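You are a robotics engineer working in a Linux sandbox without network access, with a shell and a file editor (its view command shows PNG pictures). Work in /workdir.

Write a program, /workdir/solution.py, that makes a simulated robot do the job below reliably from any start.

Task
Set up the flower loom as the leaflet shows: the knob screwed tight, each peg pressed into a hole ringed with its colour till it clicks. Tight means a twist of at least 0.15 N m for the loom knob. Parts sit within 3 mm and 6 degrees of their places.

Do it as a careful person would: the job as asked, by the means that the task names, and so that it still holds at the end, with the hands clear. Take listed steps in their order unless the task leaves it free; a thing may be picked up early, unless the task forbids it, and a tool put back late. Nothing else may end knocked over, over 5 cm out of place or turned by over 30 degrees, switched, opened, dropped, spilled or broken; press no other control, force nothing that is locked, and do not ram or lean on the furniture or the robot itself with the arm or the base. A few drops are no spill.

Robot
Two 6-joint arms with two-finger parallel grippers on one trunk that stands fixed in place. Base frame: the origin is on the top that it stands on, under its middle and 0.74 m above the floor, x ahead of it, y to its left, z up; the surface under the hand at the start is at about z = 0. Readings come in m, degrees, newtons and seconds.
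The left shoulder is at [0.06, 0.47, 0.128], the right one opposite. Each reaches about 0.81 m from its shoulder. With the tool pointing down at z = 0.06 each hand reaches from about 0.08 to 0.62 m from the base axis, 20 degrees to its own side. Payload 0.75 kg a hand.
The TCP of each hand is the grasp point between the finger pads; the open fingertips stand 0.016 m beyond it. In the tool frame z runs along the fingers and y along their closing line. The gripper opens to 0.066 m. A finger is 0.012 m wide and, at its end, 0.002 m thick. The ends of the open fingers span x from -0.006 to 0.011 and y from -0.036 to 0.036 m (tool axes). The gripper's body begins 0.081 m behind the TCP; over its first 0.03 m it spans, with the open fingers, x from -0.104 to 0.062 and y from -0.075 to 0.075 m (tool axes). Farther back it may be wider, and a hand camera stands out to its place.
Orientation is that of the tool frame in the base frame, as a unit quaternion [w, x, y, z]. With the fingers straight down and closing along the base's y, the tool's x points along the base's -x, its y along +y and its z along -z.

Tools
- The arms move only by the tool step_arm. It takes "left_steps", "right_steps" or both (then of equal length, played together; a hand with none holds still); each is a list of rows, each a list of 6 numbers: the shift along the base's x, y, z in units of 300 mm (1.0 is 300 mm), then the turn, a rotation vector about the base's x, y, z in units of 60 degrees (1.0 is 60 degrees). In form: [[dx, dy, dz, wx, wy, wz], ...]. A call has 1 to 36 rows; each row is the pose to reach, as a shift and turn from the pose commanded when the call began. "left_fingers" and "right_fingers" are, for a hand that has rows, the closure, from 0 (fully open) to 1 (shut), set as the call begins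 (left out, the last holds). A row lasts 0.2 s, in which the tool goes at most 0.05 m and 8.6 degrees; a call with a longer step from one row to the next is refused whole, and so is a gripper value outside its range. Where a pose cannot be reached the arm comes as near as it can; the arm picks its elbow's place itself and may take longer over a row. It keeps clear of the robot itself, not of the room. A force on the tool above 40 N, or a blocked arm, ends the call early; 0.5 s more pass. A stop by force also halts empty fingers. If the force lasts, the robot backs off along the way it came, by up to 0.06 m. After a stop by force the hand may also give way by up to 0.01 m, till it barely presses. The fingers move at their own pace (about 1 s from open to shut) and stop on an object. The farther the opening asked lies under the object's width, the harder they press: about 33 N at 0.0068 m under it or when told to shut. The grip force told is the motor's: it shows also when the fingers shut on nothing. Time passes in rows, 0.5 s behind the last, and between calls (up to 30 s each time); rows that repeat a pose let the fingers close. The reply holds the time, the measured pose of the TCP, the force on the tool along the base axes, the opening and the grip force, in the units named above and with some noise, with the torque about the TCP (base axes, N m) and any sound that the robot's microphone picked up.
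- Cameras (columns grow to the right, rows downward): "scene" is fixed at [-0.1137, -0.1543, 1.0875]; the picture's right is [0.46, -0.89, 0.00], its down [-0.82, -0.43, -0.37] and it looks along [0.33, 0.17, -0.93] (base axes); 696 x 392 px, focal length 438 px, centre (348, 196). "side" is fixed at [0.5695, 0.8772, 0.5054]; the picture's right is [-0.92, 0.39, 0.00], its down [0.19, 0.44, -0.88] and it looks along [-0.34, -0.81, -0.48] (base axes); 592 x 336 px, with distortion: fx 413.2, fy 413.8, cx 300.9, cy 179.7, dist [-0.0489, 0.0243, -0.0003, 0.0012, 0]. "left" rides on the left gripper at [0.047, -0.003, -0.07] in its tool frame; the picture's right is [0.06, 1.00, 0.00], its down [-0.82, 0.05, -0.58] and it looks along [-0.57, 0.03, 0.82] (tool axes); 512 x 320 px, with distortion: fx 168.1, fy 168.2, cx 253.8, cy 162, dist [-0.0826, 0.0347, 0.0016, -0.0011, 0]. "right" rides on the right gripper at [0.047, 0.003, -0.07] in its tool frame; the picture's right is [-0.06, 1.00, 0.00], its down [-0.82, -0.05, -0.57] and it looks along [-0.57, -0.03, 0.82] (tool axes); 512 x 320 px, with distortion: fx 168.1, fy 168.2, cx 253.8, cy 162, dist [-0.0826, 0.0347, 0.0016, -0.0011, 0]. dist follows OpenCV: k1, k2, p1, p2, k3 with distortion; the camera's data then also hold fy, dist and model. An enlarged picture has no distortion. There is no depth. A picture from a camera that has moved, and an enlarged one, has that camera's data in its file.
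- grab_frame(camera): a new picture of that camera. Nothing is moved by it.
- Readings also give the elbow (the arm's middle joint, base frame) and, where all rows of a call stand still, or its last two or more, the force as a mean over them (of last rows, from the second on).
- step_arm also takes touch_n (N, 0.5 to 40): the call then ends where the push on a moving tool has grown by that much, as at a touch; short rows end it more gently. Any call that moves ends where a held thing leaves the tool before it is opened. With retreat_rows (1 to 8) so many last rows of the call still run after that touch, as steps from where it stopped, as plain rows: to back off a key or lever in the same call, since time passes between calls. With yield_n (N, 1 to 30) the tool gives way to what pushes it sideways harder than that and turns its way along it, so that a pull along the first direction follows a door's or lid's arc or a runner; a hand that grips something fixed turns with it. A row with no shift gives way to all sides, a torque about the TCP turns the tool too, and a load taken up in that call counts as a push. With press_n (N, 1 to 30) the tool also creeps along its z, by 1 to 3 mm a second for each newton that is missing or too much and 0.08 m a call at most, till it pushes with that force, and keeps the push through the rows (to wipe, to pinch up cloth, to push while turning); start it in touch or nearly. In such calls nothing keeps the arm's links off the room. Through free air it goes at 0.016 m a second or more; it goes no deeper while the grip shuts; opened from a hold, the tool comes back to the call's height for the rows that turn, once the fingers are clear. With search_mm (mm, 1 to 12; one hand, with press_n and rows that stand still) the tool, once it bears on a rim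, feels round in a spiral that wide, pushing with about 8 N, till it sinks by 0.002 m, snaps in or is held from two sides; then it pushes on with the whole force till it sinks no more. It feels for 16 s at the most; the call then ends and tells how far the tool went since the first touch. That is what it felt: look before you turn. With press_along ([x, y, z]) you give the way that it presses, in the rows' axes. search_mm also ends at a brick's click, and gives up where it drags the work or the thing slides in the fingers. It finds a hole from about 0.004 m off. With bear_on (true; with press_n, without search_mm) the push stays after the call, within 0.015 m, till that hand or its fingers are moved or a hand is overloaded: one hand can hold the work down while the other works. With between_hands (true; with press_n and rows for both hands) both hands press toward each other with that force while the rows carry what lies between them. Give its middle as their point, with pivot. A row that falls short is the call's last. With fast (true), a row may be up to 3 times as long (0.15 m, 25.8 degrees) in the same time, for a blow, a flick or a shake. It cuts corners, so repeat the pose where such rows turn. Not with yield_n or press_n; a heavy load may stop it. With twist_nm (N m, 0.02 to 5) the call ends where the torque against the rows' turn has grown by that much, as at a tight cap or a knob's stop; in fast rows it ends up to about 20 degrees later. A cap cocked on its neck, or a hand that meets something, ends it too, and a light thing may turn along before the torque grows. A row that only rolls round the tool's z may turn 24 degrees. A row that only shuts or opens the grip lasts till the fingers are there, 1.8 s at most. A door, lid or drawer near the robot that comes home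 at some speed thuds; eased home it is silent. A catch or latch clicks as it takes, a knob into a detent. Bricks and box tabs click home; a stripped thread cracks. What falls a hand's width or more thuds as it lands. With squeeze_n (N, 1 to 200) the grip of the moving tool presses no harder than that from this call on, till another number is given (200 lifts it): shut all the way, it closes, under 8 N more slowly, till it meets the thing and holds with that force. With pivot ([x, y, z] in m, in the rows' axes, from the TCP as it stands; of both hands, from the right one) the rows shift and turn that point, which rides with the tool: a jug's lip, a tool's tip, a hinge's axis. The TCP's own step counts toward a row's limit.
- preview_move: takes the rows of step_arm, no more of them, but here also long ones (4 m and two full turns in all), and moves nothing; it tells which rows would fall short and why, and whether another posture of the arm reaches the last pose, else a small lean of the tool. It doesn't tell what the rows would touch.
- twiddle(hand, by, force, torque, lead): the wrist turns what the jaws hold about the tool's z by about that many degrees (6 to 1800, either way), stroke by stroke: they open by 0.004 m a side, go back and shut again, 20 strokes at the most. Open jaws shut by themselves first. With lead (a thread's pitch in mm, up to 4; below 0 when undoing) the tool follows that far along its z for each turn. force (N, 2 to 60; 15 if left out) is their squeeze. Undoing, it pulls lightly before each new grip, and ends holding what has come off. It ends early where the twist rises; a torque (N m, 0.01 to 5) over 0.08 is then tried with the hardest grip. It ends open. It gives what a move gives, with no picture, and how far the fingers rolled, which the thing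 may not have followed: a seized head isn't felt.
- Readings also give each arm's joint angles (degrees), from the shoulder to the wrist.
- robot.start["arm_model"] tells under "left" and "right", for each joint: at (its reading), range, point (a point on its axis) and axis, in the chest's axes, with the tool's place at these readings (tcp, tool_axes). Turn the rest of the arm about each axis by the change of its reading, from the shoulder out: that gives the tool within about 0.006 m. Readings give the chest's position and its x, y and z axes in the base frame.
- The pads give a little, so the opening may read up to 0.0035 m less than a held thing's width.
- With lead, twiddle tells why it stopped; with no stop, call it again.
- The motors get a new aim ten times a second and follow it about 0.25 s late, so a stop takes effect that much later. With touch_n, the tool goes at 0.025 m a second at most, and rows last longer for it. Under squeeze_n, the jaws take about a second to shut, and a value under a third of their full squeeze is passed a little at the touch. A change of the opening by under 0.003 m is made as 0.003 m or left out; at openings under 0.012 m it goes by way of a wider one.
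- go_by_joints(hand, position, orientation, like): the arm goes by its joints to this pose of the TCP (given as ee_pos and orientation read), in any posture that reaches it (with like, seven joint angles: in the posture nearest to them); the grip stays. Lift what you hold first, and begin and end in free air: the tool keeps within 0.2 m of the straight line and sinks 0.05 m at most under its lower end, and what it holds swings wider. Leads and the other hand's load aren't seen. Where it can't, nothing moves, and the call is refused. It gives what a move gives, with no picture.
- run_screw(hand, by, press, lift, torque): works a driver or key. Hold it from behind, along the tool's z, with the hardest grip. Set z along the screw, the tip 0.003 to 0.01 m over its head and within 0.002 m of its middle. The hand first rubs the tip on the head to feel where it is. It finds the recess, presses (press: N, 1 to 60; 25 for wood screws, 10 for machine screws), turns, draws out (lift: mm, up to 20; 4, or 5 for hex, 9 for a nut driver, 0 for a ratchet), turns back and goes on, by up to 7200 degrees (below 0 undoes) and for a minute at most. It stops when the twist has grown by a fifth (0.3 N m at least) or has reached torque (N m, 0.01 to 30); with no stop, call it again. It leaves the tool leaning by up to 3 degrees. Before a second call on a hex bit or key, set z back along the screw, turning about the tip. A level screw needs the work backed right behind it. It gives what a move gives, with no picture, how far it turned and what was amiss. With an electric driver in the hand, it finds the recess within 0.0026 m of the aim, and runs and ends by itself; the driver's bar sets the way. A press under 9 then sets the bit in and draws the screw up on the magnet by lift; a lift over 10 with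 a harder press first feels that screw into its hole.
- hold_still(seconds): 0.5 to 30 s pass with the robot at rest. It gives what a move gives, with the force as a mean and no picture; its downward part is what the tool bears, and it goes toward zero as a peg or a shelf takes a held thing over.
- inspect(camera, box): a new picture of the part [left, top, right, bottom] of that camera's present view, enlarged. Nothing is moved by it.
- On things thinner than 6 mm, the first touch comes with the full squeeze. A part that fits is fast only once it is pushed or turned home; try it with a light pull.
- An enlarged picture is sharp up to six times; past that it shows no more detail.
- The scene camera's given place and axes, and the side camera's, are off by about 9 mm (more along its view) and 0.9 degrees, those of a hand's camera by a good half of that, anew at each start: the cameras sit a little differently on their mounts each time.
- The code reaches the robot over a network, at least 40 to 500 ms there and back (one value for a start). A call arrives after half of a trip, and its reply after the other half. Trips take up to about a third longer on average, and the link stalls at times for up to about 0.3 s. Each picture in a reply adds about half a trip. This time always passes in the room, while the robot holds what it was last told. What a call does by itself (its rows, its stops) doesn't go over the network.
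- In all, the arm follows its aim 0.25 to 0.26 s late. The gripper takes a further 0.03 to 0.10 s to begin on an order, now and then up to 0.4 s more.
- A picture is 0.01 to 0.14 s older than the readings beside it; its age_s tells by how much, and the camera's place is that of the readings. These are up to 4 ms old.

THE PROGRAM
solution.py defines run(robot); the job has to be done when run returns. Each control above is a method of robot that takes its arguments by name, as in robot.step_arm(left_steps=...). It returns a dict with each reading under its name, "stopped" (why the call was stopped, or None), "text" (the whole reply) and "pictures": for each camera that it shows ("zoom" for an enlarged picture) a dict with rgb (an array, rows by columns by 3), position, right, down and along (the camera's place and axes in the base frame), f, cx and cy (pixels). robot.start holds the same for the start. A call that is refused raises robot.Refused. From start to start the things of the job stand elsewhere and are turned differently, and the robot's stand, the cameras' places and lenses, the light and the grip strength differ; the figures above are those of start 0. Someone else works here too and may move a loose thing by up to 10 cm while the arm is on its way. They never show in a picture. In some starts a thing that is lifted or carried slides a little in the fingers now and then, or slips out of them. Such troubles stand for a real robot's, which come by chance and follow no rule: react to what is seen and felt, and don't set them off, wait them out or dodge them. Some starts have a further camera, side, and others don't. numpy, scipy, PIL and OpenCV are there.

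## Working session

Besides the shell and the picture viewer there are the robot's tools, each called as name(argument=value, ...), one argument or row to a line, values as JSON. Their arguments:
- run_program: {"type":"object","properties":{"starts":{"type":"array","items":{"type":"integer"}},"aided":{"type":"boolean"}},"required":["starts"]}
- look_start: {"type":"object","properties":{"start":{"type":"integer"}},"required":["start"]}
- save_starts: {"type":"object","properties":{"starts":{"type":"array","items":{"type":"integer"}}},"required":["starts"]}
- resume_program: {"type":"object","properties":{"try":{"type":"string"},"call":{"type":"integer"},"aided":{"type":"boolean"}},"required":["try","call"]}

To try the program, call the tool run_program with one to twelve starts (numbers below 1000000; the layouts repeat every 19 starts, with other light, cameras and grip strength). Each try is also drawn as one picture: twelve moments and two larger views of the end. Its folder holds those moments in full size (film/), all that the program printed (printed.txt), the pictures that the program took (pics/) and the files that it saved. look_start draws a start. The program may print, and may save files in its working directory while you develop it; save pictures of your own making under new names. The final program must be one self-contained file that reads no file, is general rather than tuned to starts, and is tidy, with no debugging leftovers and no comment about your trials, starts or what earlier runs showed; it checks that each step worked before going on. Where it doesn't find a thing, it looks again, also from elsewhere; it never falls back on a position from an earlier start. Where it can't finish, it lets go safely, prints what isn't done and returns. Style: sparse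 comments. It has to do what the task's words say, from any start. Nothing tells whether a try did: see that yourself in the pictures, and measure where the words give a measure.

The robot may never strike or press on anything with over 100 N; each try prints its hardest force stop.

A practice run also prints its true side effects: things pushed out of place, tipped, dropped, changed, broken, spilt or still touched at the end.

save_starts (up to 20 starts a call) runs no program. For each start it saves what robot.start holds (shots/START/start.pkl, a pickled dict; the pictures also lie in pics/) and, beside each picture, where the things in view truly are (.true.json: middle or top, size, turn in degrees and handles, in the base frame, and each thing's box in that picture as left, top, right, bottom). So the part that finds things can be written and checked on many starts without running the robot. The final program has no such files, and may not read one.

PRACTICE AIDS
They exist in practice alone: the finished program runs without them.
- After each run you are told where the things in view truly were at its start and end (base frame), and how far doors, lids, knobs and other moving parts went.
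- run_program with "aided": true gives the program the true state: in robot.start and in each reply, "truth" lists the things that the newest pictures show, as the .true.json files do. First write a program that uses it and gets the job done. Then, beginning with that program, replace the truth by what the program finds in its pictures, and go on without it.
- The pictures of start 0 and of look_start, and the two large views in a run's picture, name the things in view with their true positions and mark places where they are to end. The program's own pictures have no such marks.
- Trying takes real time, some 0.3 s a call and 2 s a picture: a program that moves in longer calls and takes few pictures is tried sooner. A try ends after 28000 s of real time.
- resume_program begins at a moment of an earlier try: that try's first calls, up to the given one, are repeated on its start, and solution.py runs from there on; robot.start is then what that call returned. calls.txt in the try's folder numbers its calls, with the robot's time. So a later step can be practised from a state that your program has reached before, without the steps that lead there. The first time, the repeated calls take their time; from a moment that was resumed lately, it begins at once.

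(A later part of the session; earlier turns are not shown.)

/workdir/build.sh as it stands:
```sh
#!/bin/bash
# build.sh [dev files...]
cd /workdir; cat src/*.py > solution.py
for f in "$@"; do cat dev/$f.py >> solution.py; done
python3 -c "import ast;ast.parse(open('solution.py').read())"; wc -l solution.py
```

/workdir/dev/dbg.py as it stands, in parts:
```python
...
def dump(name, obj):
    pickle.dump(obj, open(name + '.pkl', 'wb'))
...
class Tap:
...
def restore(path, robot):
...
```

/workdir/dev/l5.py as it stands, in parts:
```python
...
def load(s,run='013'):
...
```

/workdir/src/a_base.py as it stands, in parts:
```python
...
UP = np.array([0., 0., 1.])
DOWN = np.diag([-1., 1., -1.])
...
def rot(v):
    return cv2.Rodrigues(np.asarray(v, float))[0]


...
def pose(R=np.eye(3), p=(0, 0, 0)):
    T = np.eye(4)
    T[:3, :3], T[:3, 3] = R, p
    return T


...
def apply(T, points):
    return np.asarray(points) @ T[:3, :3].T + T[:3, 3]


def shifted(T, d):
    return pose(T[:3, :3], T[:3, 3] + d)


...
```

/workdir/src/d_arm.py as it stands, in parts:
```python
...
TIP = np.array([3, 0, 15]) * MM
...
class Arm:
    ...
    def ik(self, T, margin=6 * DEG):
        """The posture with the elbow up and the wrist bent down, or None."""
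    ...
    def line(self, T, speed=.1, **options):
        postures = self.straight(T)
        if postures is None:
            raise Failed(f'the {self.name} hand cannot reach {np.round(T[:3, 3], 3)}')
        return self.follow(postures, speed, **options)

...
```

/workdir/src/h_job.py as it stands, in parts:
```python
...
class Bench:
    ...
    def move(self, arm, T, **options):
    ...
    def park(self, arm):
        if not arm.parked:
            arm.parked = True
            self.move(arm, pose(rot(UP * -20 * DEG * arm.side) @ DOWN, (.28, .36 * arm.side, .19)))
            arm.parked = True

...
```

```bash
cd /workdir && cat dev/e3.py dev/e4.py dev/e7.py dev/fake.py dev/off.py; ls runs; cat runs/015_start0/log.txt | head -80
```

```text
def aim_pose(arm, target, R, d, ahead=12):
    ray = R @ np.array([-np.sin(ahead*DEG), 0, np.cos(ahead*DEG)])
    return pose(R, target - ray*d - R @ arm.mount[:3, 3])
def blob(v, col, p):
    n, l, st, c = cv2.connectedComponentsWithStats(v.mask(col)); return (l == 1+st[1:, 4].argmax()).astype('u1')
def show(tag, T): log(tag, PEG.middle(T)*1e3, np.round(T[:3, 2], 3).tolist())
def run(robot):
    A = {h: Arm(robot, h) for h in ('left', 'right')}; L, R = A['left'], A['right']
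    for h, (o, m) in pickle.load(open('/workdir/dev/cal0.pkl', 'rb')).items(): A[h].offset, A[h].mount = o, m
    I = np.eye(4)
    room = [box(I, (-1, -1, -.1), (1, 1, 0)), tube(I, .04, 0, 1), box(flat(.303, .005, 0, -107*DEG), (-.1, -.1, 0), (.1, .1, .075)), box(I, (.2, .2, 0), (.53, .42, .02)), box(I, (.2, -.38, 0), (.53, -.18, .036))]
    def move(a, T):
        q = a.ik(T); p = route(a, a.polished(q, T), room, R if a is L else L); a.follow(p); log(a.name, 'moved', len(p), (a.T[:3,3]-T[:3,3])*1e3, np.degrees(a.q-q), a.reply['stopped'])
    def settle(a, T, **k):
        t = a.reply['t']; ok = a.settle(T, **k); log(a.name, 'settle', ok, (apply(inv(T)@a.T, TIP)-TIP)*1e3, round(a.reply['t']-t, 1))
    for a in A.values(): a.anchor(); move(a, pose(DOWN, [.28, .3*a.side, .2]))
    c = np.array([.135, .197, .006]); O = []
    move(L, aim_pose(L, c, rot(UP*-82*DEG)@DOWN, .15)); v = L.look(c, .035); O.append(v.outline(blob(v, 'purple', c)))
    P = min((PEG.fit(PEG.at(c, polar(s, 0.)), O) for s in (1, -1)), key=lambda r: r[1])[0]; show('peg', P)
    def grasp(P):
        Rm = axes(-P[:3, 2], -UP); return pose(Rm, apply(P, UP*25*MM) - UP*4.5*MM - Rm@TIP)
    L.fingers(.022); move(L, shifted(grasp(P), UP*.04)); v = L.look(c, .035); O.append(v.outline(blob(v, 'purple', c)))
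    P, cost = PEG.fit(P, O); show(f'peg {cost:.2f}', P); G = grasp(P)
    L.line(shifted(G, UP*.014)); settle(L, shifted(G, UP*.014)); L.line(G, .04); log('down', (L.T[:3,3]-G[:3,3])*1e3)
    L.fingers(0); log('closed', L.width, L.reply['left_finger_force'], (L.T[:3,3]-G[:3,3])*1e3); held = inv(L.T)@P; show('expected', held)
    L.line(shifted(G, UP*.06)); v = L.look(PEG.middle(L.T@held), .03); P, cost = PEG.fit(L.T@held, [v.outline(blob(v, 'purple', c))], give=(MM*2, .1)); held = inv(L.T)@P; show(f'held {cost:.2f}', held)
    def taker(P, phi, x):
        Rm = axes(x, P[:3, 2])@rot([0, -phi, 0]); return pose(Rm, apply(P, UP*13*MM)-Rm@TIP)
    best = None; phi = 15*DEG
    for x, y, z, az, el, sp in itertools.product((.2, .3), (.1, .17), (.13, .16), range(0, 181, 20), (15, 30, 45), range(-60, 61, 20)):
        a = polar(np.cos(el*DEG), az*DEG, -np.sin(el*DEG)); Rm = rot(a*sp*DEG)@axes(UP, a); T1 = pose(axes(-a, -Rm[:, 0]), [x, y, z]); q1 = L.ik(T1)
        if q1 is None: continue
        T2 = taker(T1@held, phi, T1[:3, 2]); q2 = R.ik(T2); q3 = R.ik(shifted(T2, -T2[:3, 2]*.04))
        if q2 is None or q3 is None or min(q2[4], q3[4], q1[4]) < 35*DEG or clearance(np.vstack([L.balls(q1), R.balls(q2), R.balls(q3)]), room) < .02: continue
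        cst = np.abs(q1-L.q).max()+np.abs(q2-R.q)[:5].max()+5*z-3*y
        if best is None or cst < best[0]: best = cst, T1, T2, (x, y, z, az, el, sp)
    _, T1, T2, b = best; log(b)
    move(L, T1); R.fingers(.022); move(R, shifted(T2, -T2[:3, 2]*.04))
    P = L.T@held; show('giver says', P); v = R.look(PEG.middle(P), .035); P, cost = PEG.fit(P, [v.outline(blob(v, 'purple', c))], give=(10*MM, .1)); show(f'taker says {cost:.2f}', P)
    T2 = taker(P, phi, L.T[:3, 2]); R.line(shifted(T2, -T2[:3, 2]*.018)); settle(R, shifted(T2, -T2[:3, 2]*.018)); R.line(T2, .04); log('in', (apply(inv(T2)@R.T, TIP)-TIP)*1e3, R.reply['text'][:300])
    R.look(PEG.middle(P), .035); robot.grab_frame(camera='side'); L.look(PEG.middle(P), .05)
    R.fingers(0); log('closed', R.width, R.reply['right_finger_force']); held = inv(R.T)@P; show('expected', held)
    L.fingers(.022); L.line(shifted(L.T, -L.T[:3, 2]*.04)); R.fingers(0); log(R.width)
    v = R.look(PEG.middle(R.T@held), .03); P, cost = PEG.fit(R.T@held, [v.outline(blob(v, 'purple', c))], give=(MM*2, .1)); held = inv(R.T)@P; show(f'held {cost:.2f}', held)
    move(L, pose(DOWN, [.28, .3, .2]))
    W = flat(.397, -.217, .02, 7.5*DEG); k = 4; hole = apply(W, DISC.holes[k])
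    def over(hole, h): return pose(axes([0, -1, 0], -UP), hole+UP*(h+.048))@pose(axes(held[:3, :3].T@[1, 0, 0], UP).T)@inv(held)
    move(R, over(hole, .04)); v = R.look(hole, .06); W = DISC.match(v, .02, 7.5*DEG); log(W); hole = apply(W[0], DISC.holes[k])
    v = R.look(PEG.middle(R.T@held), .03); P, cost = PEG.fit(R.T@held, [v.outline(blob(v, 'purple', c))], give=(MM*2, .1)); held = inv(R.T)@P; show(f'held {cost:.2f}', held)
    R.line(over(hole, .005)); settle(R, over(hole, .005), point=apply(held, UP*.048), across=.5*MM); R.look(hole, .03)
    for h in (0, -3, -6, -9, -12, -15, -18, -22, -26, -30, -35):
        R.line(over(hole, h*MM), .02); txt = R.reply['text']
        log(h, (apply(R.T@held, UP*.048)-hole)*1e3, R.force, R.width, R.reply['stopped'], [l for l in txt.split('\n') if not l.startswith(('left', 'right', 'chest', 't:'))], {k: R.reply[k] for k in R.reply if 'sound' in k})
        if h in (-6, -12, -18, -26): R.look(hole, .03)
        if R.reply['stopped'] or 'click' in txt: break
    R.line(R.T, .03); R.fingers(.022); R.look(hole, .03); R.line(shifted(R.T, UP*.05)); R.look(hole, .05)
def run(robot):
    A = {h: Arm(robot, h) for h in ('left', 'right')}
    L, R = A['left'], A['right']
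    for a in A.values(): a.anchor()
    R.follow([R.ik(pose(DOWN, [.25, -.35, .2]))])
    out = []; rng = np.random.default_rng(1)
    def rec(tag): out.append((tag, L.aim.copy(), L.motors.copy(), L.reply['t'], np.r_[L.reply.get('left_mean force', L.force), L.reply['left_ft_torque']]))
    T = pose(rot([-10*DEG,0,0])@rot(UP*100*DEG)@DOWN, [.3, 0, .16])
    L.follow([L.ik(T)]); q0 = L.aim.copy()
    P = np.array([.2, .9, .4, .3, .3, .3])*DEG
    up = L.polished(q0, shifted(L.fk(q0), UP*.012)) - q0
    methods = dict(
        same=lambda q: [q-P, q-3*P, q-3*P, q-P, q, q, q],
        slow=lambda q: [q-P, q-3*P, q-3*P, q-2*P, q-1.5*P, q-P, q-.6*P, q-.3*P, q, q, q],
        dither=lambda q: [q+P*[1,0,1,1,1,1]*k for k in (2.5, -2.2, 1.9, -1.6, 1.3, -1, .7, -.4, 0, 0)],
        dither2=lambda q: [q+P*[1,.6,-1,1,1,1]*k for k in (2, 2, -1.6, -1.6, 1.2, 1.2, -.8, -.8, .4, .4, 0, 0)],
        above=lambda q: [q+up, q+up, q+up*.6, q+up*.3, q, q, q])
    for name, m in methods.items():
        for k in range(12):
            L.play(m(q0 + rng.normal(size=6)*.25*DEG)); rec(name)
    dump("e4", out)
    for p in ([.3, .2, .15], [.2, .3, .15], [.4, .15, .15], [.3, -.03, .1]):
        L.follow([L.ik(pose(DOWN, p))]); q0 = L.aim.copy()
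        for s in (1, -1): L.play([q0+s*P*k for k in (-1, -3, -3, -2, -1, 0, 0, 0)]); rec('band')
    dump('e4', out)
def run(robot):
    r = Tap(robot); J = restore('/workdir/runs/015_start0/c.pkl', r); rec = []
    rng = np.random.default_rng(1)
    for a in J.arms:
        play = a.play
        def spy(aims, *k, a=a, play=play, **o):
            before = a.motors.copy(), a.aim.copy(), a.slack.copy(); out = play(aims, *k, **o)
            rec.append((a.name, *before, np.array(aims), a.motors.copy())); return out
        a.play = spy
        for k in range(7):
            T = pose(rot(UP*rng.uniform(-1, 1))@DOWN, [rng.uniform(.2, .4), a.side*rng.uniform(0, .12), .12])
            J.move(a, shifted(T, UP*.03)); a.line(T, .05); ms = [a.miss(T)*1e3]
            for i in range(6):
                a.settle(T, .01*MM, tries=1); ms.append(a.miss(T)*1e3)
            a.line(shifted(T, -UP*.012), .03); ms.append(a.miss(shifted(T, -UP*.012))*1e3)
            log(a.name[0], ' | '.join(' '.join('%4.1f' % x for x in m) for m in ms))
        J.park(a)
    dump('rec', rec)
# kinematic stand-in for the robot, to catch errors before a real try
from off import *
class Fake:
    class Refused(Exception): pass
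    def __init__(s,n=0):
        s.start=pickle.load(open(f'/workdir/shots/{n}/start.pkl','rb')); s.A={h:Arm(s,h) for h in('left','right')}; s.T={h:a.fk(a.zero) for h,a in s.A.items()}; s.w=dict(left=OPEN,right=OPEN); s.t=0; s.n=0
    def reply(s):
        r=dict(t=s.t,stopped=None,text=''); s.n+=1
        for h,a in s.A.items():
            q=a.ik(s.T[h],margin=0); q=a.polished(q,s.T[h]); q=q+a.sag(q); T=a.fk(q)
            r.update({h+'_orientation':quaternion(T),h+'_ee_pos':T[:3,3],h+'_joint angles':np.degrees(np.insert(q,2,0)),h+'_gripper_width':s.w[h],h+'_ft_force':[0,0,0]}); a.motors=q
        return r
    def go_by_joints(s,hand,position,orientation): s.T[hand]=pose(quaternion_matrix(orientation),position); return s.reply()
    def step_arm(s,**k):
        for h in s.A:
            if h+'_steps' in k:
                rows=np.array(k[h+'_steps'])*np.repeat([.3,60*DEG],3); P=[s.T[h]]+[nudged(s.T[h],r) for r in rows]; d=np.array([difference(b,a) for a,b in zip(P,P[1:])])
                assert dist(d[:,:3],0).max()<.05 and dist(d[:,3:],0).max()<8.6*DEG,d
                s.T[h]=P[-1]; s.t+=.2*len(rows)+.7
                if h+'_fingers' in k: s.w[h]=OPEN*(1-k[h+'_fingers'])
        return s.reply()
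    def inspect(s,camera,box):
        a=s.A[camera]; C=a.T@a.given_mount; return dict(pictures=dict(zoom=dict(a.lens,position=C[:3,3],right=C[:3,0],along=C[:3,2])))
if __name__=='__main__':
    F=Fake(); J=Job(F)
    for a in J.arms: J.park(a)
    for a in J.arms: J.survey(a); J.park(a)
    for xy in ((.5,.4),(.36,.26),(.5,.2)):
        J.wheels={RING:flat(*xy,.02,0)}; n=[]; J.sight=lambda a,w,T:(J.move(a,T),n.append(1),[])[2]; J.orbit(J.arms[0],RING); print(len(n),F.t)
import sys,glob,pickle,types
src=''.join(open(f).read() for f in sorted(glob.glob('/workdir/src/*.py')))
exec(compile(src,'/workdir/solution.py','exec'),globals())
from PIL import Image
np.set_printoptions(suppress=True,linewidth=200,precision=2)
def arms_of(start):
    r=types.SimpleNamespace(start=start); return {h:Arm(r,h) for h in('left','right')}
def vload(d,A=None):
    a=A[d['arm']] if A and d['arm'] else None
    return View(d,d['T'],a,d['q'])
def M(ims,f,c,scale=1):
    ims=[cv2.resize(i,None,fx=scale,fy=scale,interpolation=cv2.INTER_AREA) for i in ims]
    h=max(i.shape[0] for i in ims); w=max(i.shape[1] for i in ims)
    ims=[np.pad(i,((0,h-i.shape[0]),(0,w-i.shape[1]),(0,0))) for i in ims]
    while len(ims)%c: ims.append(ims[0]*0)
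    Image.fromarray(np.vstack([np.hstack(ims[k:k+c]) for k in range(0,len(ims),c)])).save('/workdir/v/'+f+'.png')
002_start0
003_start0
004_start0
004_start4
004_start9
005_start0
006_start0
007_start0
008_start0
008_start1
009_start0
010_start3
011_start3
012_start3
013_start0
013_start1
013_start15
013_start2
013_start3
013_start4
013_start5
013_start8
014_start0
014_start15
014_start3
014_start8
015_start0
015_start15
015_start3
015_start8
016_start0
 131.9 16 [ 451.6 -313.4   14.5]
 131.9 saved a call 92
 167.6 base left 2 [304.2   6.    0.9] -16.47 0.95
 173.7    trace ring 14 [12 12 12 12  9 12 12 11] 0.06
 173.7 studied ring [415.3 289.7  19.9] 0.07 -8.58
 177.0    trace ring 4 [ 0 10 12 12  0  7 12  7] 0.03
 180.5 take ring [1.8 0.3 0.9]
 182.5 width 25.9 [1.3 0.8 0.9]
 184.7    trace ring 1 [ 0  6 12  8  0  0  0  0] 0.05
 184.7 in hand [ 0.5  1.   0.5 -0.6 -0.1  0. ]
 189.9    trace ring 1 [ 0  7 12  8  0  0  0  0] 0.05
 189.9 in hand [-0.   0.   0.4 -0.3  0.1 -0. ]
 202.8 settled False [ 1.5 -0.  19.1 -0.5 -0.3  0.4]
 202.8    trace ring 1 [ 0  7 12  8  0  0  0  0] 0.04
 202.8 in hand [-0.1  0.   0.2 -0.3 -0.2 -0.1]
 204.5 0.01 [ 0.9 -0.5 10.4 -0.3 -0.1  0.2] [-2.3  6.2  1.7] 
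 205.8 0.01 [ 1.3 -0.4  9.3  0.  -0.2 -0. ] [-6.4 10.6  0.9] 
 207.0 0.0 [ 1.2 -0.6  5.7 -0.2 -0.3 -0. ] [ 1.1 -2.1  2.6] 
 208.2 0 [ 1.6 -0.6  3.1 -0.2 -0.4 -0. ] [-0.6  2.   6.6] 
 209.3 -0.0 [ 1.7 -1.   0.9 -0.2 -0.4  0. ] [-0.9  2.4  8.2] 
 209.3    trace ring 1 [ 0  7 12  8  0  0  0  0] 0.05
 209.3 in hand [ 0.   0.1  0.7 -0.3  0.6 -0.1]
 217.4    trace ring 14 [12 12 12 12 12 12 12 11] 0.05
 217.4 studied ring [305.3   5.1  42. ] 0.43 -16.58
 217.4 seat [ 1.  -0.9  1.1 -0.2  0.4 -0.1]
 221.3 saved b call 130
 227.3 base right 2 [293.5  10.3   2.5] -17.1 0.84
 232.3    trace disc 16 [12 12 12 12 12 12 12 12] -0.04
 232.3 studied disc [ 388.8 -210.9   20.4] 0.4 7.48
 235.8    trace disc 7 [12 12  8 12 12 12 12 10] 0.02
 250.8 take disc [-1.5  1.7  0.4]
 252.8 width 28.9 [-1.3  1.4  0.9]
 255.2    trace disc 5 [ 7 12  0 12 12 12 12  3] 0.03
 255.2 in hand [-1.1  1.   0.   0.   0.1 -0. ]
 259.7    trace disc 5 [ 7 12  0 12 12 12 12  4] 0.02
 259.7 in hand [-0.  -0.  -0.  -0.1 -0.  -0. ]
 272.0 settled False [-2.   1.  51.9  0.1 -0.1  0.1]
 272.0    trace disc 5 [ 8 12  0 12 12 12 12  4] 0.02
 272.0 in hand [-0.  0.  0.  0. -0.  0.]
 273.9 0.04 [-0.6  0.  43.7  0.2 -0.1  0.2] [-0.1  1.9  3.3] 
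 276.3 0.01 [ 0.9 -0.  27.3  0.9 -0.4  0.3] [-1.5 -2.4 21.9] 
 277.7 0.0 [ 1.   0.  27.1  1.1 -0.5  0.5] [-2.9 -6.3 27.3] 
 278.8 0 [ 1.5 -0.3  2.4  0.2 -0.   0.4] [1.5 1.9 4.5] 
 280.0 -0.0 [ 1.4 -0.2  0.9  0.3 -0.   0.3] [0.9 1.9 9.7] 
 280.0    trace disc 5 [ 9 12  0 12 12 12 12  4] 0.03
 280.0 in hand [-0.3 -0.2  0.3  0.   0.5  0.6]
 288.9    trace disc 16 [12 12 12 12 12 12 12 12] -0.03
 288.9 studied disc [294.4  11.3  44. ] 0.56 5.64
 288.9 seat [0.9 0.9 1.5 0.4 0.4 0.2]
 292.6 saved c call 175
 299.9    trace disc 16 [12 12 12 12 12 12 12 12] -0.02
 299.9 studied disc [294.8  11.3  44.5] 0.61 5.64
 310.0 knob 3 [ 451.7 -313.2   14.8] [  -1.3   -1.1 -100. ] 0.84
 318.4 take knob [-0.8 -0.7 -0.6]
 320.2 width 26.7 [-0.5 -0.6 -0.1]
 322.4 knob in hand [ 0.6  0.6 10.1] [ -0.3  -0.2 100. ] [-0.  2. 12.] [-0.4 -5.6 99.8] 0.64
 327.8 knob in hand [ 0.6  0.6 10.1] [ -0.3  -0.2 100. ] [ 1.1  0.2 10.1] [  0.2  -0.6 100. ] 0.45
 334.5 True 0 [-0.2  0.9 -0.2] [2.1 3.3 2.8] 
 335.6 True -3 [0.4 1.  3.6] [2.6 3.7 4.2] 
 336.8 True -6 [0.1 0.9 3.9] [2.2 4.3 9.8] 
 338.0 True -9 [0.2 0.8 4.1] [-2.1 -4.7  8.4] 
 338.0 saved d call 202
```

View /workdir/start0/pics/000_scene.png

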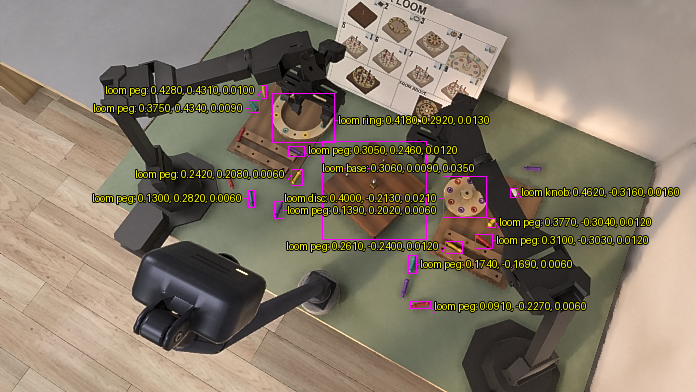

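```bash
cd /workdir && cat runs/012_start3/log.txt | head -50 | cut -c1-220; python3 - <<'E'
import json,glob,numpy as np
for n in range(19):
    L=json.load(open(f'/workdir/shots/{n}/pics/000_scene.true.json')) if glob.glob(f'/workdir/shots/{n}/pics/000_scene.true.json') else None
    if L is None: print(glob.glob(f'/workdir/shots/{n}/*')); break
    L=L if isinstance(L,list) else L.get('things',L)
    for t in L:
        if 'base' in t.get('name',''):
            p=np.array(t.get('middle',t.get('top'))); print(n,p,np.hypot(p[0]-.06,p[1]-.47).round(3),np.hypot(p[0]-.06,p[1]+.47).round(3))
E
```

```text
cat: runs/012_start3/log.txt: No such file or directory
Traceback (most recent call last):
  File "<stdin>", line 8, in <module>
IndexError: too many indices for array: array is 0-dimensional, but 1 were indexed
```

```bash
cd /workdir && cat > dev/e8.py <<'E'
def run(robot):
    r = Tap(robot); J = restore('/workdir/runs/015_start0/c.pkl', r); rec = []; res = []
    rng = np.random.default_rng(1)
    def trim(a, v):
        e = a.q - a.goal
        if v == 1: a.bias = a.bias + e
        if v == 2: a.bias = a.bias + .6*e
        if v in (3, 4):
            share = np.array([0, 1, 1, 0, 1, 0]) if v == 3 else np.array([0, .7, .7, .4, .7, .4])
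            a.bias = a.bias + share*e; a.slack = a.slack - (1-share)*e
    for a in J.arms:
        play = a.play
        def spy(aims, *k, a=a, play=play, **o):
            before = a.motors.copy(), a.aim.copy(), a.slack.copy(); out = play(aims, *k, **o)
            rec.append((a.name, *before, np.array(aims), a.motors.copy(), a.bias.copy())); return out
        a.play = spy
        for k in range(60):
            v = k % 5
            p = np.array([rng.uniform(.15, .42), a.side*rng.uniform(-.05, .12), .12])
            facing = np.arctan2(*(p - a.shoulder)[1::-1])
            T = pose(rot(UP*(facing + rng.uniform(-1, 1) + np.pi*0))@DOWN@rot([0, rng.uniform(0, .5), 0]), p)
            if a.ik(T) is None or a.ik(shifted(T, UP*.04)) is None: continue
            J.move(a, shifted(T, UP*.035)); ms = []
            for h in (.014, .005, 0):
                G = shifted(T, UP*h); a.line(G, .04); ms.append((apply(a.T, TIP) - apply(G, TIP))*1e3); trim(a, v)
            res.append((v, ms))
        J.park(a)
    dump('rec', rec); dump('res', res)
    for v in range(5):
        m = np.array([x for k, x in res if k == v]); print(v, len(m), np.sqrt((m**2).mean(0)).round(2).tolist(), np.sort(np.hypot(m[:, 2, 0], m[:, 2, 1]))[-4:])
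E
./build.sh dbg e8
```

```text
1524 solution.py
```

resume_program(
  try="015_start0",
  call=175,
)

```text
start 0: the program ran to its end; ended at 845 s after 306 calls; force stops 0; side effects: none; picture: runs/017_start0/film.png
truly, at the start (base frame, m): loom base middle [0.306, 0.009, 0.035], turned -107.0 degrees; loom ring middle [0.418, 0.292, 0.013], turned 171.0 degrees; loom disc middle [0.4, -0.213, 0.021], turned -15.0 degrees; loom knob middle [0.462, -0.316, 0.016], turned 44.0 degrees; loom peg middle [0.174, -0.169, 0.006], turned 8.0 degrees; loom peg middle [0.428, 0.431, 0.01], turned -56.0 degrees; loom peg middle [0.13, 0.282, 0.006], turned -138.0 degrees; loom peg middle [0.377, -0.304, 0.012], turned -106.0 degrees; loom peg middle [0.375, 0.434, 0.009], turned 58.0 degrees; loom peg middle [0.261, -0.24, 0.012], turned -6.0 degrees; loom peg middle [0.347, -0.419, 0.006], turned 77.0 degrees; loom peg middle [0.242, 0.208, 0.006], turned -2.0 degrees; loom peg middle [0.139, 0.202, 0.006], turned 10.0 degrees; loom peg middle [0.31, -0.303, 0.012], turned -13.0 degrees; loom peg middle [0.305, 0.246, 0.012], turned -180.0 degrees; loom peg middle [0.091, -0.227, 0.006], turned 129.0 degrees
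truly, at the end (base frame, m): loom base middle [0.307, 0.009, 0.035], turned -107.0 degrees; loom ring middle [0.307, 0.009, 0.035], turned 163.0 degrees; loom disc middle [0.307, 0.009, 0.043], turned -17.0 degrees; loom knob middle [0.462, -0.316, 0.016], turned 44.0 degrees; loom peg middle [0.174, -0.169, 0.006], turned 8.0 degrees; loom peg middle [0.428, 0.431, 0.01], turned -55.0 degrees; loom peg middle [0.13, 0.282, 0.006], turned -138.0 degrees; loom peg middle [0.377, -0.304, 0.012], turned -106.0 degrees; loom peg middle [0.375, 0.434, 0.009], turned 50.0 degrees; loom peg middle [0.261, -0.24, 0.012], turned -6.0 degrees; loom peg middle [0.347, -0.419, 0.006], turned 77.0 degrees; loom peg middle [0.242, 0.208, 0.006], turned -2.0 degrees; loom peg middle [0.139, 0.202, 0.006], turned 10.0 degrees; loom peg middle [0.31, -0.303, 0.012], turned -13.0 degrees; loom peg middle [0.305, 0.246, 0.012], turned 180.0 degrees; loom peg middle [0.091, -0.227, 0.006], turned 129.0 degrees
0 14 [[0.92, 1.19, 1.83], [0.88, 0.77, 1.24], [0.9, 0.75, 1.83]] [1.3 1.7 1.7 2.3]
1 14 [[0.74, 0.61, 1.33], [0.64, 0.67, 1.51], [0.72, 0.46, 1.32]] [0.9 1.  1.4 1.7]
2 13 [[0.69, 0.77, 1.41], [0.6, 0.65, 1.1], [0.51, 0.69, 0.79]] [1.1 1.2 1.3 1.5]
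3 15 [[1.07, 0.91, 1.55], [0.5, 0.86, 1.02], [0.49, 0.63, 0.98]] [1.  1.2 1.2 1.7]
4 20 [[1.02, 0.68, 1.02], [0.77, 0.79, 0.87], [0.66, 0.64, 1.09]] [1.2 1.4 1.5 1.6]
```

```bash
cd /workdir && ls shots/0 shots/0/pics | head -30; head -c 700 shots/0/pics/000_scene.true.json; ls runs/011_start3 runs/010_start3 | head -30; grep -h "moved\|settle" runs/01[012]_start3/log.txt runs/009_start0/log.txt 2>/dev/null| head -20 | cut -c1-200
```

```text
shots/0:
pics
start.pkl

shots/0/pics:
000_left.json
000_left.png
000_left.true.json
000_right.json
000_right.png
000_right.true.json
000_scene.json
000_scene.png
000_scene.true.json
000_side.json
000_side.png
000_side.true.json
{"time_s": 0.0, "things": [{"name": "loom base", "centre": [0.306, 0.009, 0.035], "size": [0.196, 0.196, 0.07], "yaw": -107.0, "tilt": 0, "foot_top_z": [0.0, 0.07], "box": [322, 141, 426, 239]}, {"name": "loom ring", "centre": [0.418, 0.292, 0.013], "size": [0.176, 0.176, 0.014], "yaw": 171.0, "tilt": 0, "foot_top_z": [0.006, 0.02], "box": [272, 93, 334, 142]}, {"name": "loom disc", "centre": [0.4, -0.213, 0.021], "size": [0.112, 0.112, 0.03], "yaw": -15.0, "tilt": 0, "foot_top_z": [0.006, 0.036], "box": [443, 176, 486, 217]}, {"name": "loom knob", "centre": [0.462, -0.316, 0.016], "size": [0.028, 0.028, 0.02], "yaw": 44.0, "tilt": 0, "foot_top_z": [0.006, 0.026], "box": [510, 188, 517, 197]runs/010_start3:
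calls.txt
film
film.png
pics
printed.txt
solution.py

runs/011_start3:
calls.txt
film
film.png
pics
printed.txt
solution.py
left moved 1 [-0.6 -1.1  2.6] [ 0.2 -0.  -0.5  0.1  0.5  0.2] None
right moved 1 [0.1 1.8 1.9] [ 0.3  0.1 -0.5 -0.   0.2  0.2] None
left moved 1 [ 0.7  0.2 -0.9] [-0.2  0.2 -0.1  0.   0.1 -0.3] None
left moved 1 [-0.8 -0.1 -0.9] [ 0.2  0.3 -0.1 -0.1  0.1  0.3] None
left settle False [-0.3  2.   0.5] 5.8
left moved 1 [ 0.7  0.9 -3.3] [-0.1  0.2  0.3 -0.3 -0.5 -0.2] None
right moved 1 [-1.8 -0.1 -8.8] [0.2 0.7 0.1 0.3 0.2 0.2] None
right settle True [ 0.2  0.  -0.1] 3.9
left moved 1 [2.2 0.2 1.4] [-0.3 -0.1 -0.1  0.  -0.3 -0.6] None
right moved 1 [2.2 0.9 7.7] [-0.  -0.7 -0.6 -0.1  0.3 -0.3] None
right settle False [-0.4 -1.6 -0.8] 6.2
```

```bash
cd /workdir && python3 - <<'E'
import json,glob,numpy as np
for n in range(19):
    T={}
    for f in glob.glob(f'/workdir/shots/{n}/pics/*.true.json'):
        for t in json.load(open(f))['things']: T[t['name']]=t
    p=np.array(T['loom base']['centre']); k=T.get('loom knob')
    print(n,p,np.hypot(p[0]-.06,p[1]-.47).round(3),np.hypot(p[0]-.06,p[1]+.47).round(3), k and (k['centre'],k['tilt']), T['loom ring']['centre'], T['loom disc']['centre'])
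E
```

```text
0 [0.306 0.009 0.035] 0.523 0.538 ([0.462, -0.316, 0.016], 0) [0.418, 0.292, 0.013] [0.4, -0.213, 0.021]
1 [ 0.293 -0.001  0.035] 0.525 0.524 ([0.24, -0.405, 0.013], 19) [0.413, 0.32, 0.013] [0.421, -0.233, 0.021]
2 [ 0.314 -0.023  0.035] 0.555 0.514 ([0.337, -0.34, 0.016], 0) [0.413, 0.27, 0.013] [0.448, -0.255, 0.021]
3 [ 0.213 -0.037  0.035] 0.53 0.459 ([0.296, -0.227, 0.014], 21) [0.456, 0.326, 0.013] [0.411, -0.275, 0.021]
4 [ 0.321 -0.025  0.035] 0.56 0.516 ([0.303, -0.452, 0.014], 22) [0.366, 0.355, 0.013] [0.358, -0.229, 0.021]
5 [ 0.341 -0.008  0.035] 0.554 0.541 ([0.416, -0.401, 0.014], 25) [0.41, 0.351, 0.013] [0.375, -0.25, 0.021]
6 [ 0.241 -0.004  0.035] 0.507 0.5 ([0.463, -0.34, 0.016], 0) [0.449, 0.403, 0.013] [0.445, -0.204, 0.021]
7 [0.37  0.012 0.035] 0.553 0.573 ([0.331, -0.421, 0.013], 16) [0.458, 0.348, 0.013] [0.462, -0.309, 0.021]
8 [ 0.389 -0.062  0.035] 0.626 0.524 ([0.359, -0.48, 0.016], 0) [0.424, 0.315, 0.013] [0.429, -0.314, 0.021]
9 [0.327 0.021 0.035] 0.522 0.559 ([0.312, -0.386, 0.016], 0) [0.504, 0.338, 0.013] [0.509, -0.27, 0.021]
10 [ 0.351 -0.011  0.035] 0.562 0.543 ([0.455, -0.387, 0.016], 0) [0.498, 0.354, 0.013] [0.403, -0.249, 0.021]
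11 [0.341 0.027 0.035] 0.525 0.571 ([0.448, -0.365, 0.016], 0) [0.488, 0.385, 0.012] [0.407, -0.198, 0.021]
12 [ 0.237 -0.048  0.035] 0.547 0.458 ([0.333, -0.401, 0.016], 0) [0.363, 0.27, 0.013] [0.39, -0.268, 0.021]
13 [0.337 0.032 0.035] 0.518 0.573 ([0.437, -0.294, 0.016], 0) [0.418, 0.324, 0.013] [0.404, -0.179, 0.021]
14 [ 0.293 -0.04   0.035] 0.561 0.489 ([0.323, -0.426, 0.016], 0) [0.361, 0.265, 0.013] [0.403, -0.292, 0.021]
15 [0.396 0.019 0.035] 0.562 0.593 ([0.322, -0.377, 0.016], 0) [0.465, 0.356, 0.013] [0.384, -0.256, 0.021]
16 [ 0.219 -0.01   0.035] 0.506 0.487 ([0.258, -0.25, 0.016], 0) [0.376, 0.256, 0.013] [0.381, -0.302, 0.021]
17 [0.269 0.017 0.035] 0.499 0.53 ([0.31, -0.258, 0.016], 0) [0.43, 0.318, 0.013] [0.438, -0.226, 0.021]
18 [ 0.344 -0.053  0.035] 0.595 0.505 ([0.44, -0.44, 0.016], 0) [0.493, 0.26, 0.013] [0.436, -0.315, 0.021]
```

```bash
cd /workdir && cat runs/012_start3/printed.txt | cut -c1-200 | tail -32; cat runs/011_start3/log.txt | cut -c1-200 | tail -40; grep -l snap runs/*/log.txt runs/*/printed.txt
```

```text
runs/009_start0/log.txtcat: runs/011_start3/log.txt: No such file or directory
```

```bash
cd /workdir && cat runs/009_start0/log.txt | cut -c1-220; ls runs/009_start0/pics | grep png
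```

```text
left moved 1 [-0.6 -1.1  2.6] [ 0.2 -0.  -0.5  0.1  0.5  0.2] None
right moved 1 [0.1 1.8 1.9] [ 0.3  0.1 -0.5 -0.   0.2  0.2] None
left moved 1 [ 0.7  0.2 -0.9] [-0.2  0.2 -0.1  0.   0.1 -0.3] None
peg [134.5 196.3   4.3] [0.987, 0.157, -0.033]
left moved 1 [-0.8 -0.1 -0.9] [ 0.2  0.3 -0.1 -0.1  0.1  0.3] None
peg 0.17 [134.3 197.1   7.6] [0.987, 0.163, -0.004]
left settle False [-0.3  2.   0.5] 5.8
down [ 1.4 -1.5  0.2]
closed 0.0076 33.0 [1.2 0.3 0.1]
expected [ 5.3 -0.1  9.6] [-1.0, 0.002, 0.008]
held 0.25 [ 4.5  0.  12.4] [-1.0, -0.024, -0.01]
(0.3, 0.17, 0.13, 40, 45, 0)
left moved 1 [ 0.7  0.9 -3.3] [-0.1  0.2  0.3 -0.3 -0.5 -0.2] None
right moved 1 [-1.8 -0.1 -8.8] [0.2 0.7 0.1 0.3 0.2 0.2] None
giver says [291.6 163.3 121.1] [0.564, 0.445, -0.696]
taker says 0.28 [297.5 165.1 126.4] [0.555, 0.435, -0.709]
right settle True [ 0.2  0.  -0.1] 3.9
in [-3.5 -0.2 -3. ] t: 46.4
left_ee_pos: [0.3005, 0.1756, 0.1148]
left_orientation: [-0.331, -0.326, 0.881, -0.094]
left_ft_force: [-4.0, 2.3, 0.2]
left_mean force: [-3.65, 1.64, 0.56]
left_ft_torque: [0.04, -0.12, 0.04]
left_gripper_width: 0.0076
left_finger_force: 33.0
left_joint angles: [32.3, 15.8, 0.0, 100.6, 37.3
closed 0.0105 32.8
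expected [ 9.9  1.5 26. ] [0.261, 0.002, 0.965]
0.0105
held 0.31 [ 8.7  0.8 30.1] [0.285, 0.015, 0.958]
left moved 1 [2.2 0.2 1.4] [-0.3 -0.1 -0.1  0.  -0.3 -0.6] None
right moved 1 [2.2 0.9 7.7] [-0.  -0.7 -0.6 -0.1  0.3 -0.3] None
(array([[ 1. , -0.1,  0. ,  0.4],
       [ 0.1,  1. ,  0. , -0.2],
       [ 0. ,  0. ,  1. ,  0. ],
       [ 0. ,  0. ,  0. ,  1. ]]), array([2, 0, 4, 1, 7, 5]), array([[197.9, 213.3],
       [ 91. , 154.9],
       [259.1, 122.2],
       [141.1, 202.8],
       [ 76.2,  78.1],
       [216.2,  44.6]]))
held 0.31 [ 9.4  0.8 29.5] [0.275, 0.01, 0.961]
right settle False [-0.4 -1.6 -0.8] 6.2
0 [ 0.8 -0.   1.1] [1.7 0.1 4.4] 0.0105 None [] {}
-3 [ 0.2  1.4 -0.6] [ 0.6 -0.4  3.9] 0.0105 None [] {}
-6 [ 0.6  1.8 -3.6] [ 0.4 -0.2  4.5] 0.0105 None [] {}
-9 [ 0.7  1.8 -5.9] [-0.8  0.2  5.8] 0.0105 None [] {}
-12 [ 0.7  1.8 -8.4] [-0.5 -1.9  9.3] 0.0105 None [] {}
-15 [  0.8   2.7 -11.7] [ 0.1 -0.8  8.9] 0.0105 None [] {}
-18 [  1.6   3.5 -13. ] [-2.1 -2.4 15. ] 0.0105 None ['heard: snap'] {}
-22 [  2.2   4.3 -13. ] [-1.6 -3.7 16.9] 0.0105 None [] {}
-26 [  3.2   5.8 -13.3] [-1.  -3.9 23.8] 0.0105 None [] {}
-30 [  3.6   6.1 -14.3] [-6.7 -6.3 26.4] 0.0105 None [] {}
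-35 [  4.    7.  -21.5] [-1.8 -4.3 22.1] 0.0081 None [] {}
000_left.png
000_right.png
000_scene.png
000_side.png
007_zoom.png
011_zoom.png
024_zoom.png
029_zoom.png
037_zoom.png
038_side.png
039_zoom.png
045_zoom.png
049_zoom.png
050_zoom.png
058_zoom.png
063_zoom.png
066_zoom.png
070_zoom.png
073_zoom.png
079_zoom.png
081_zoom.png
```

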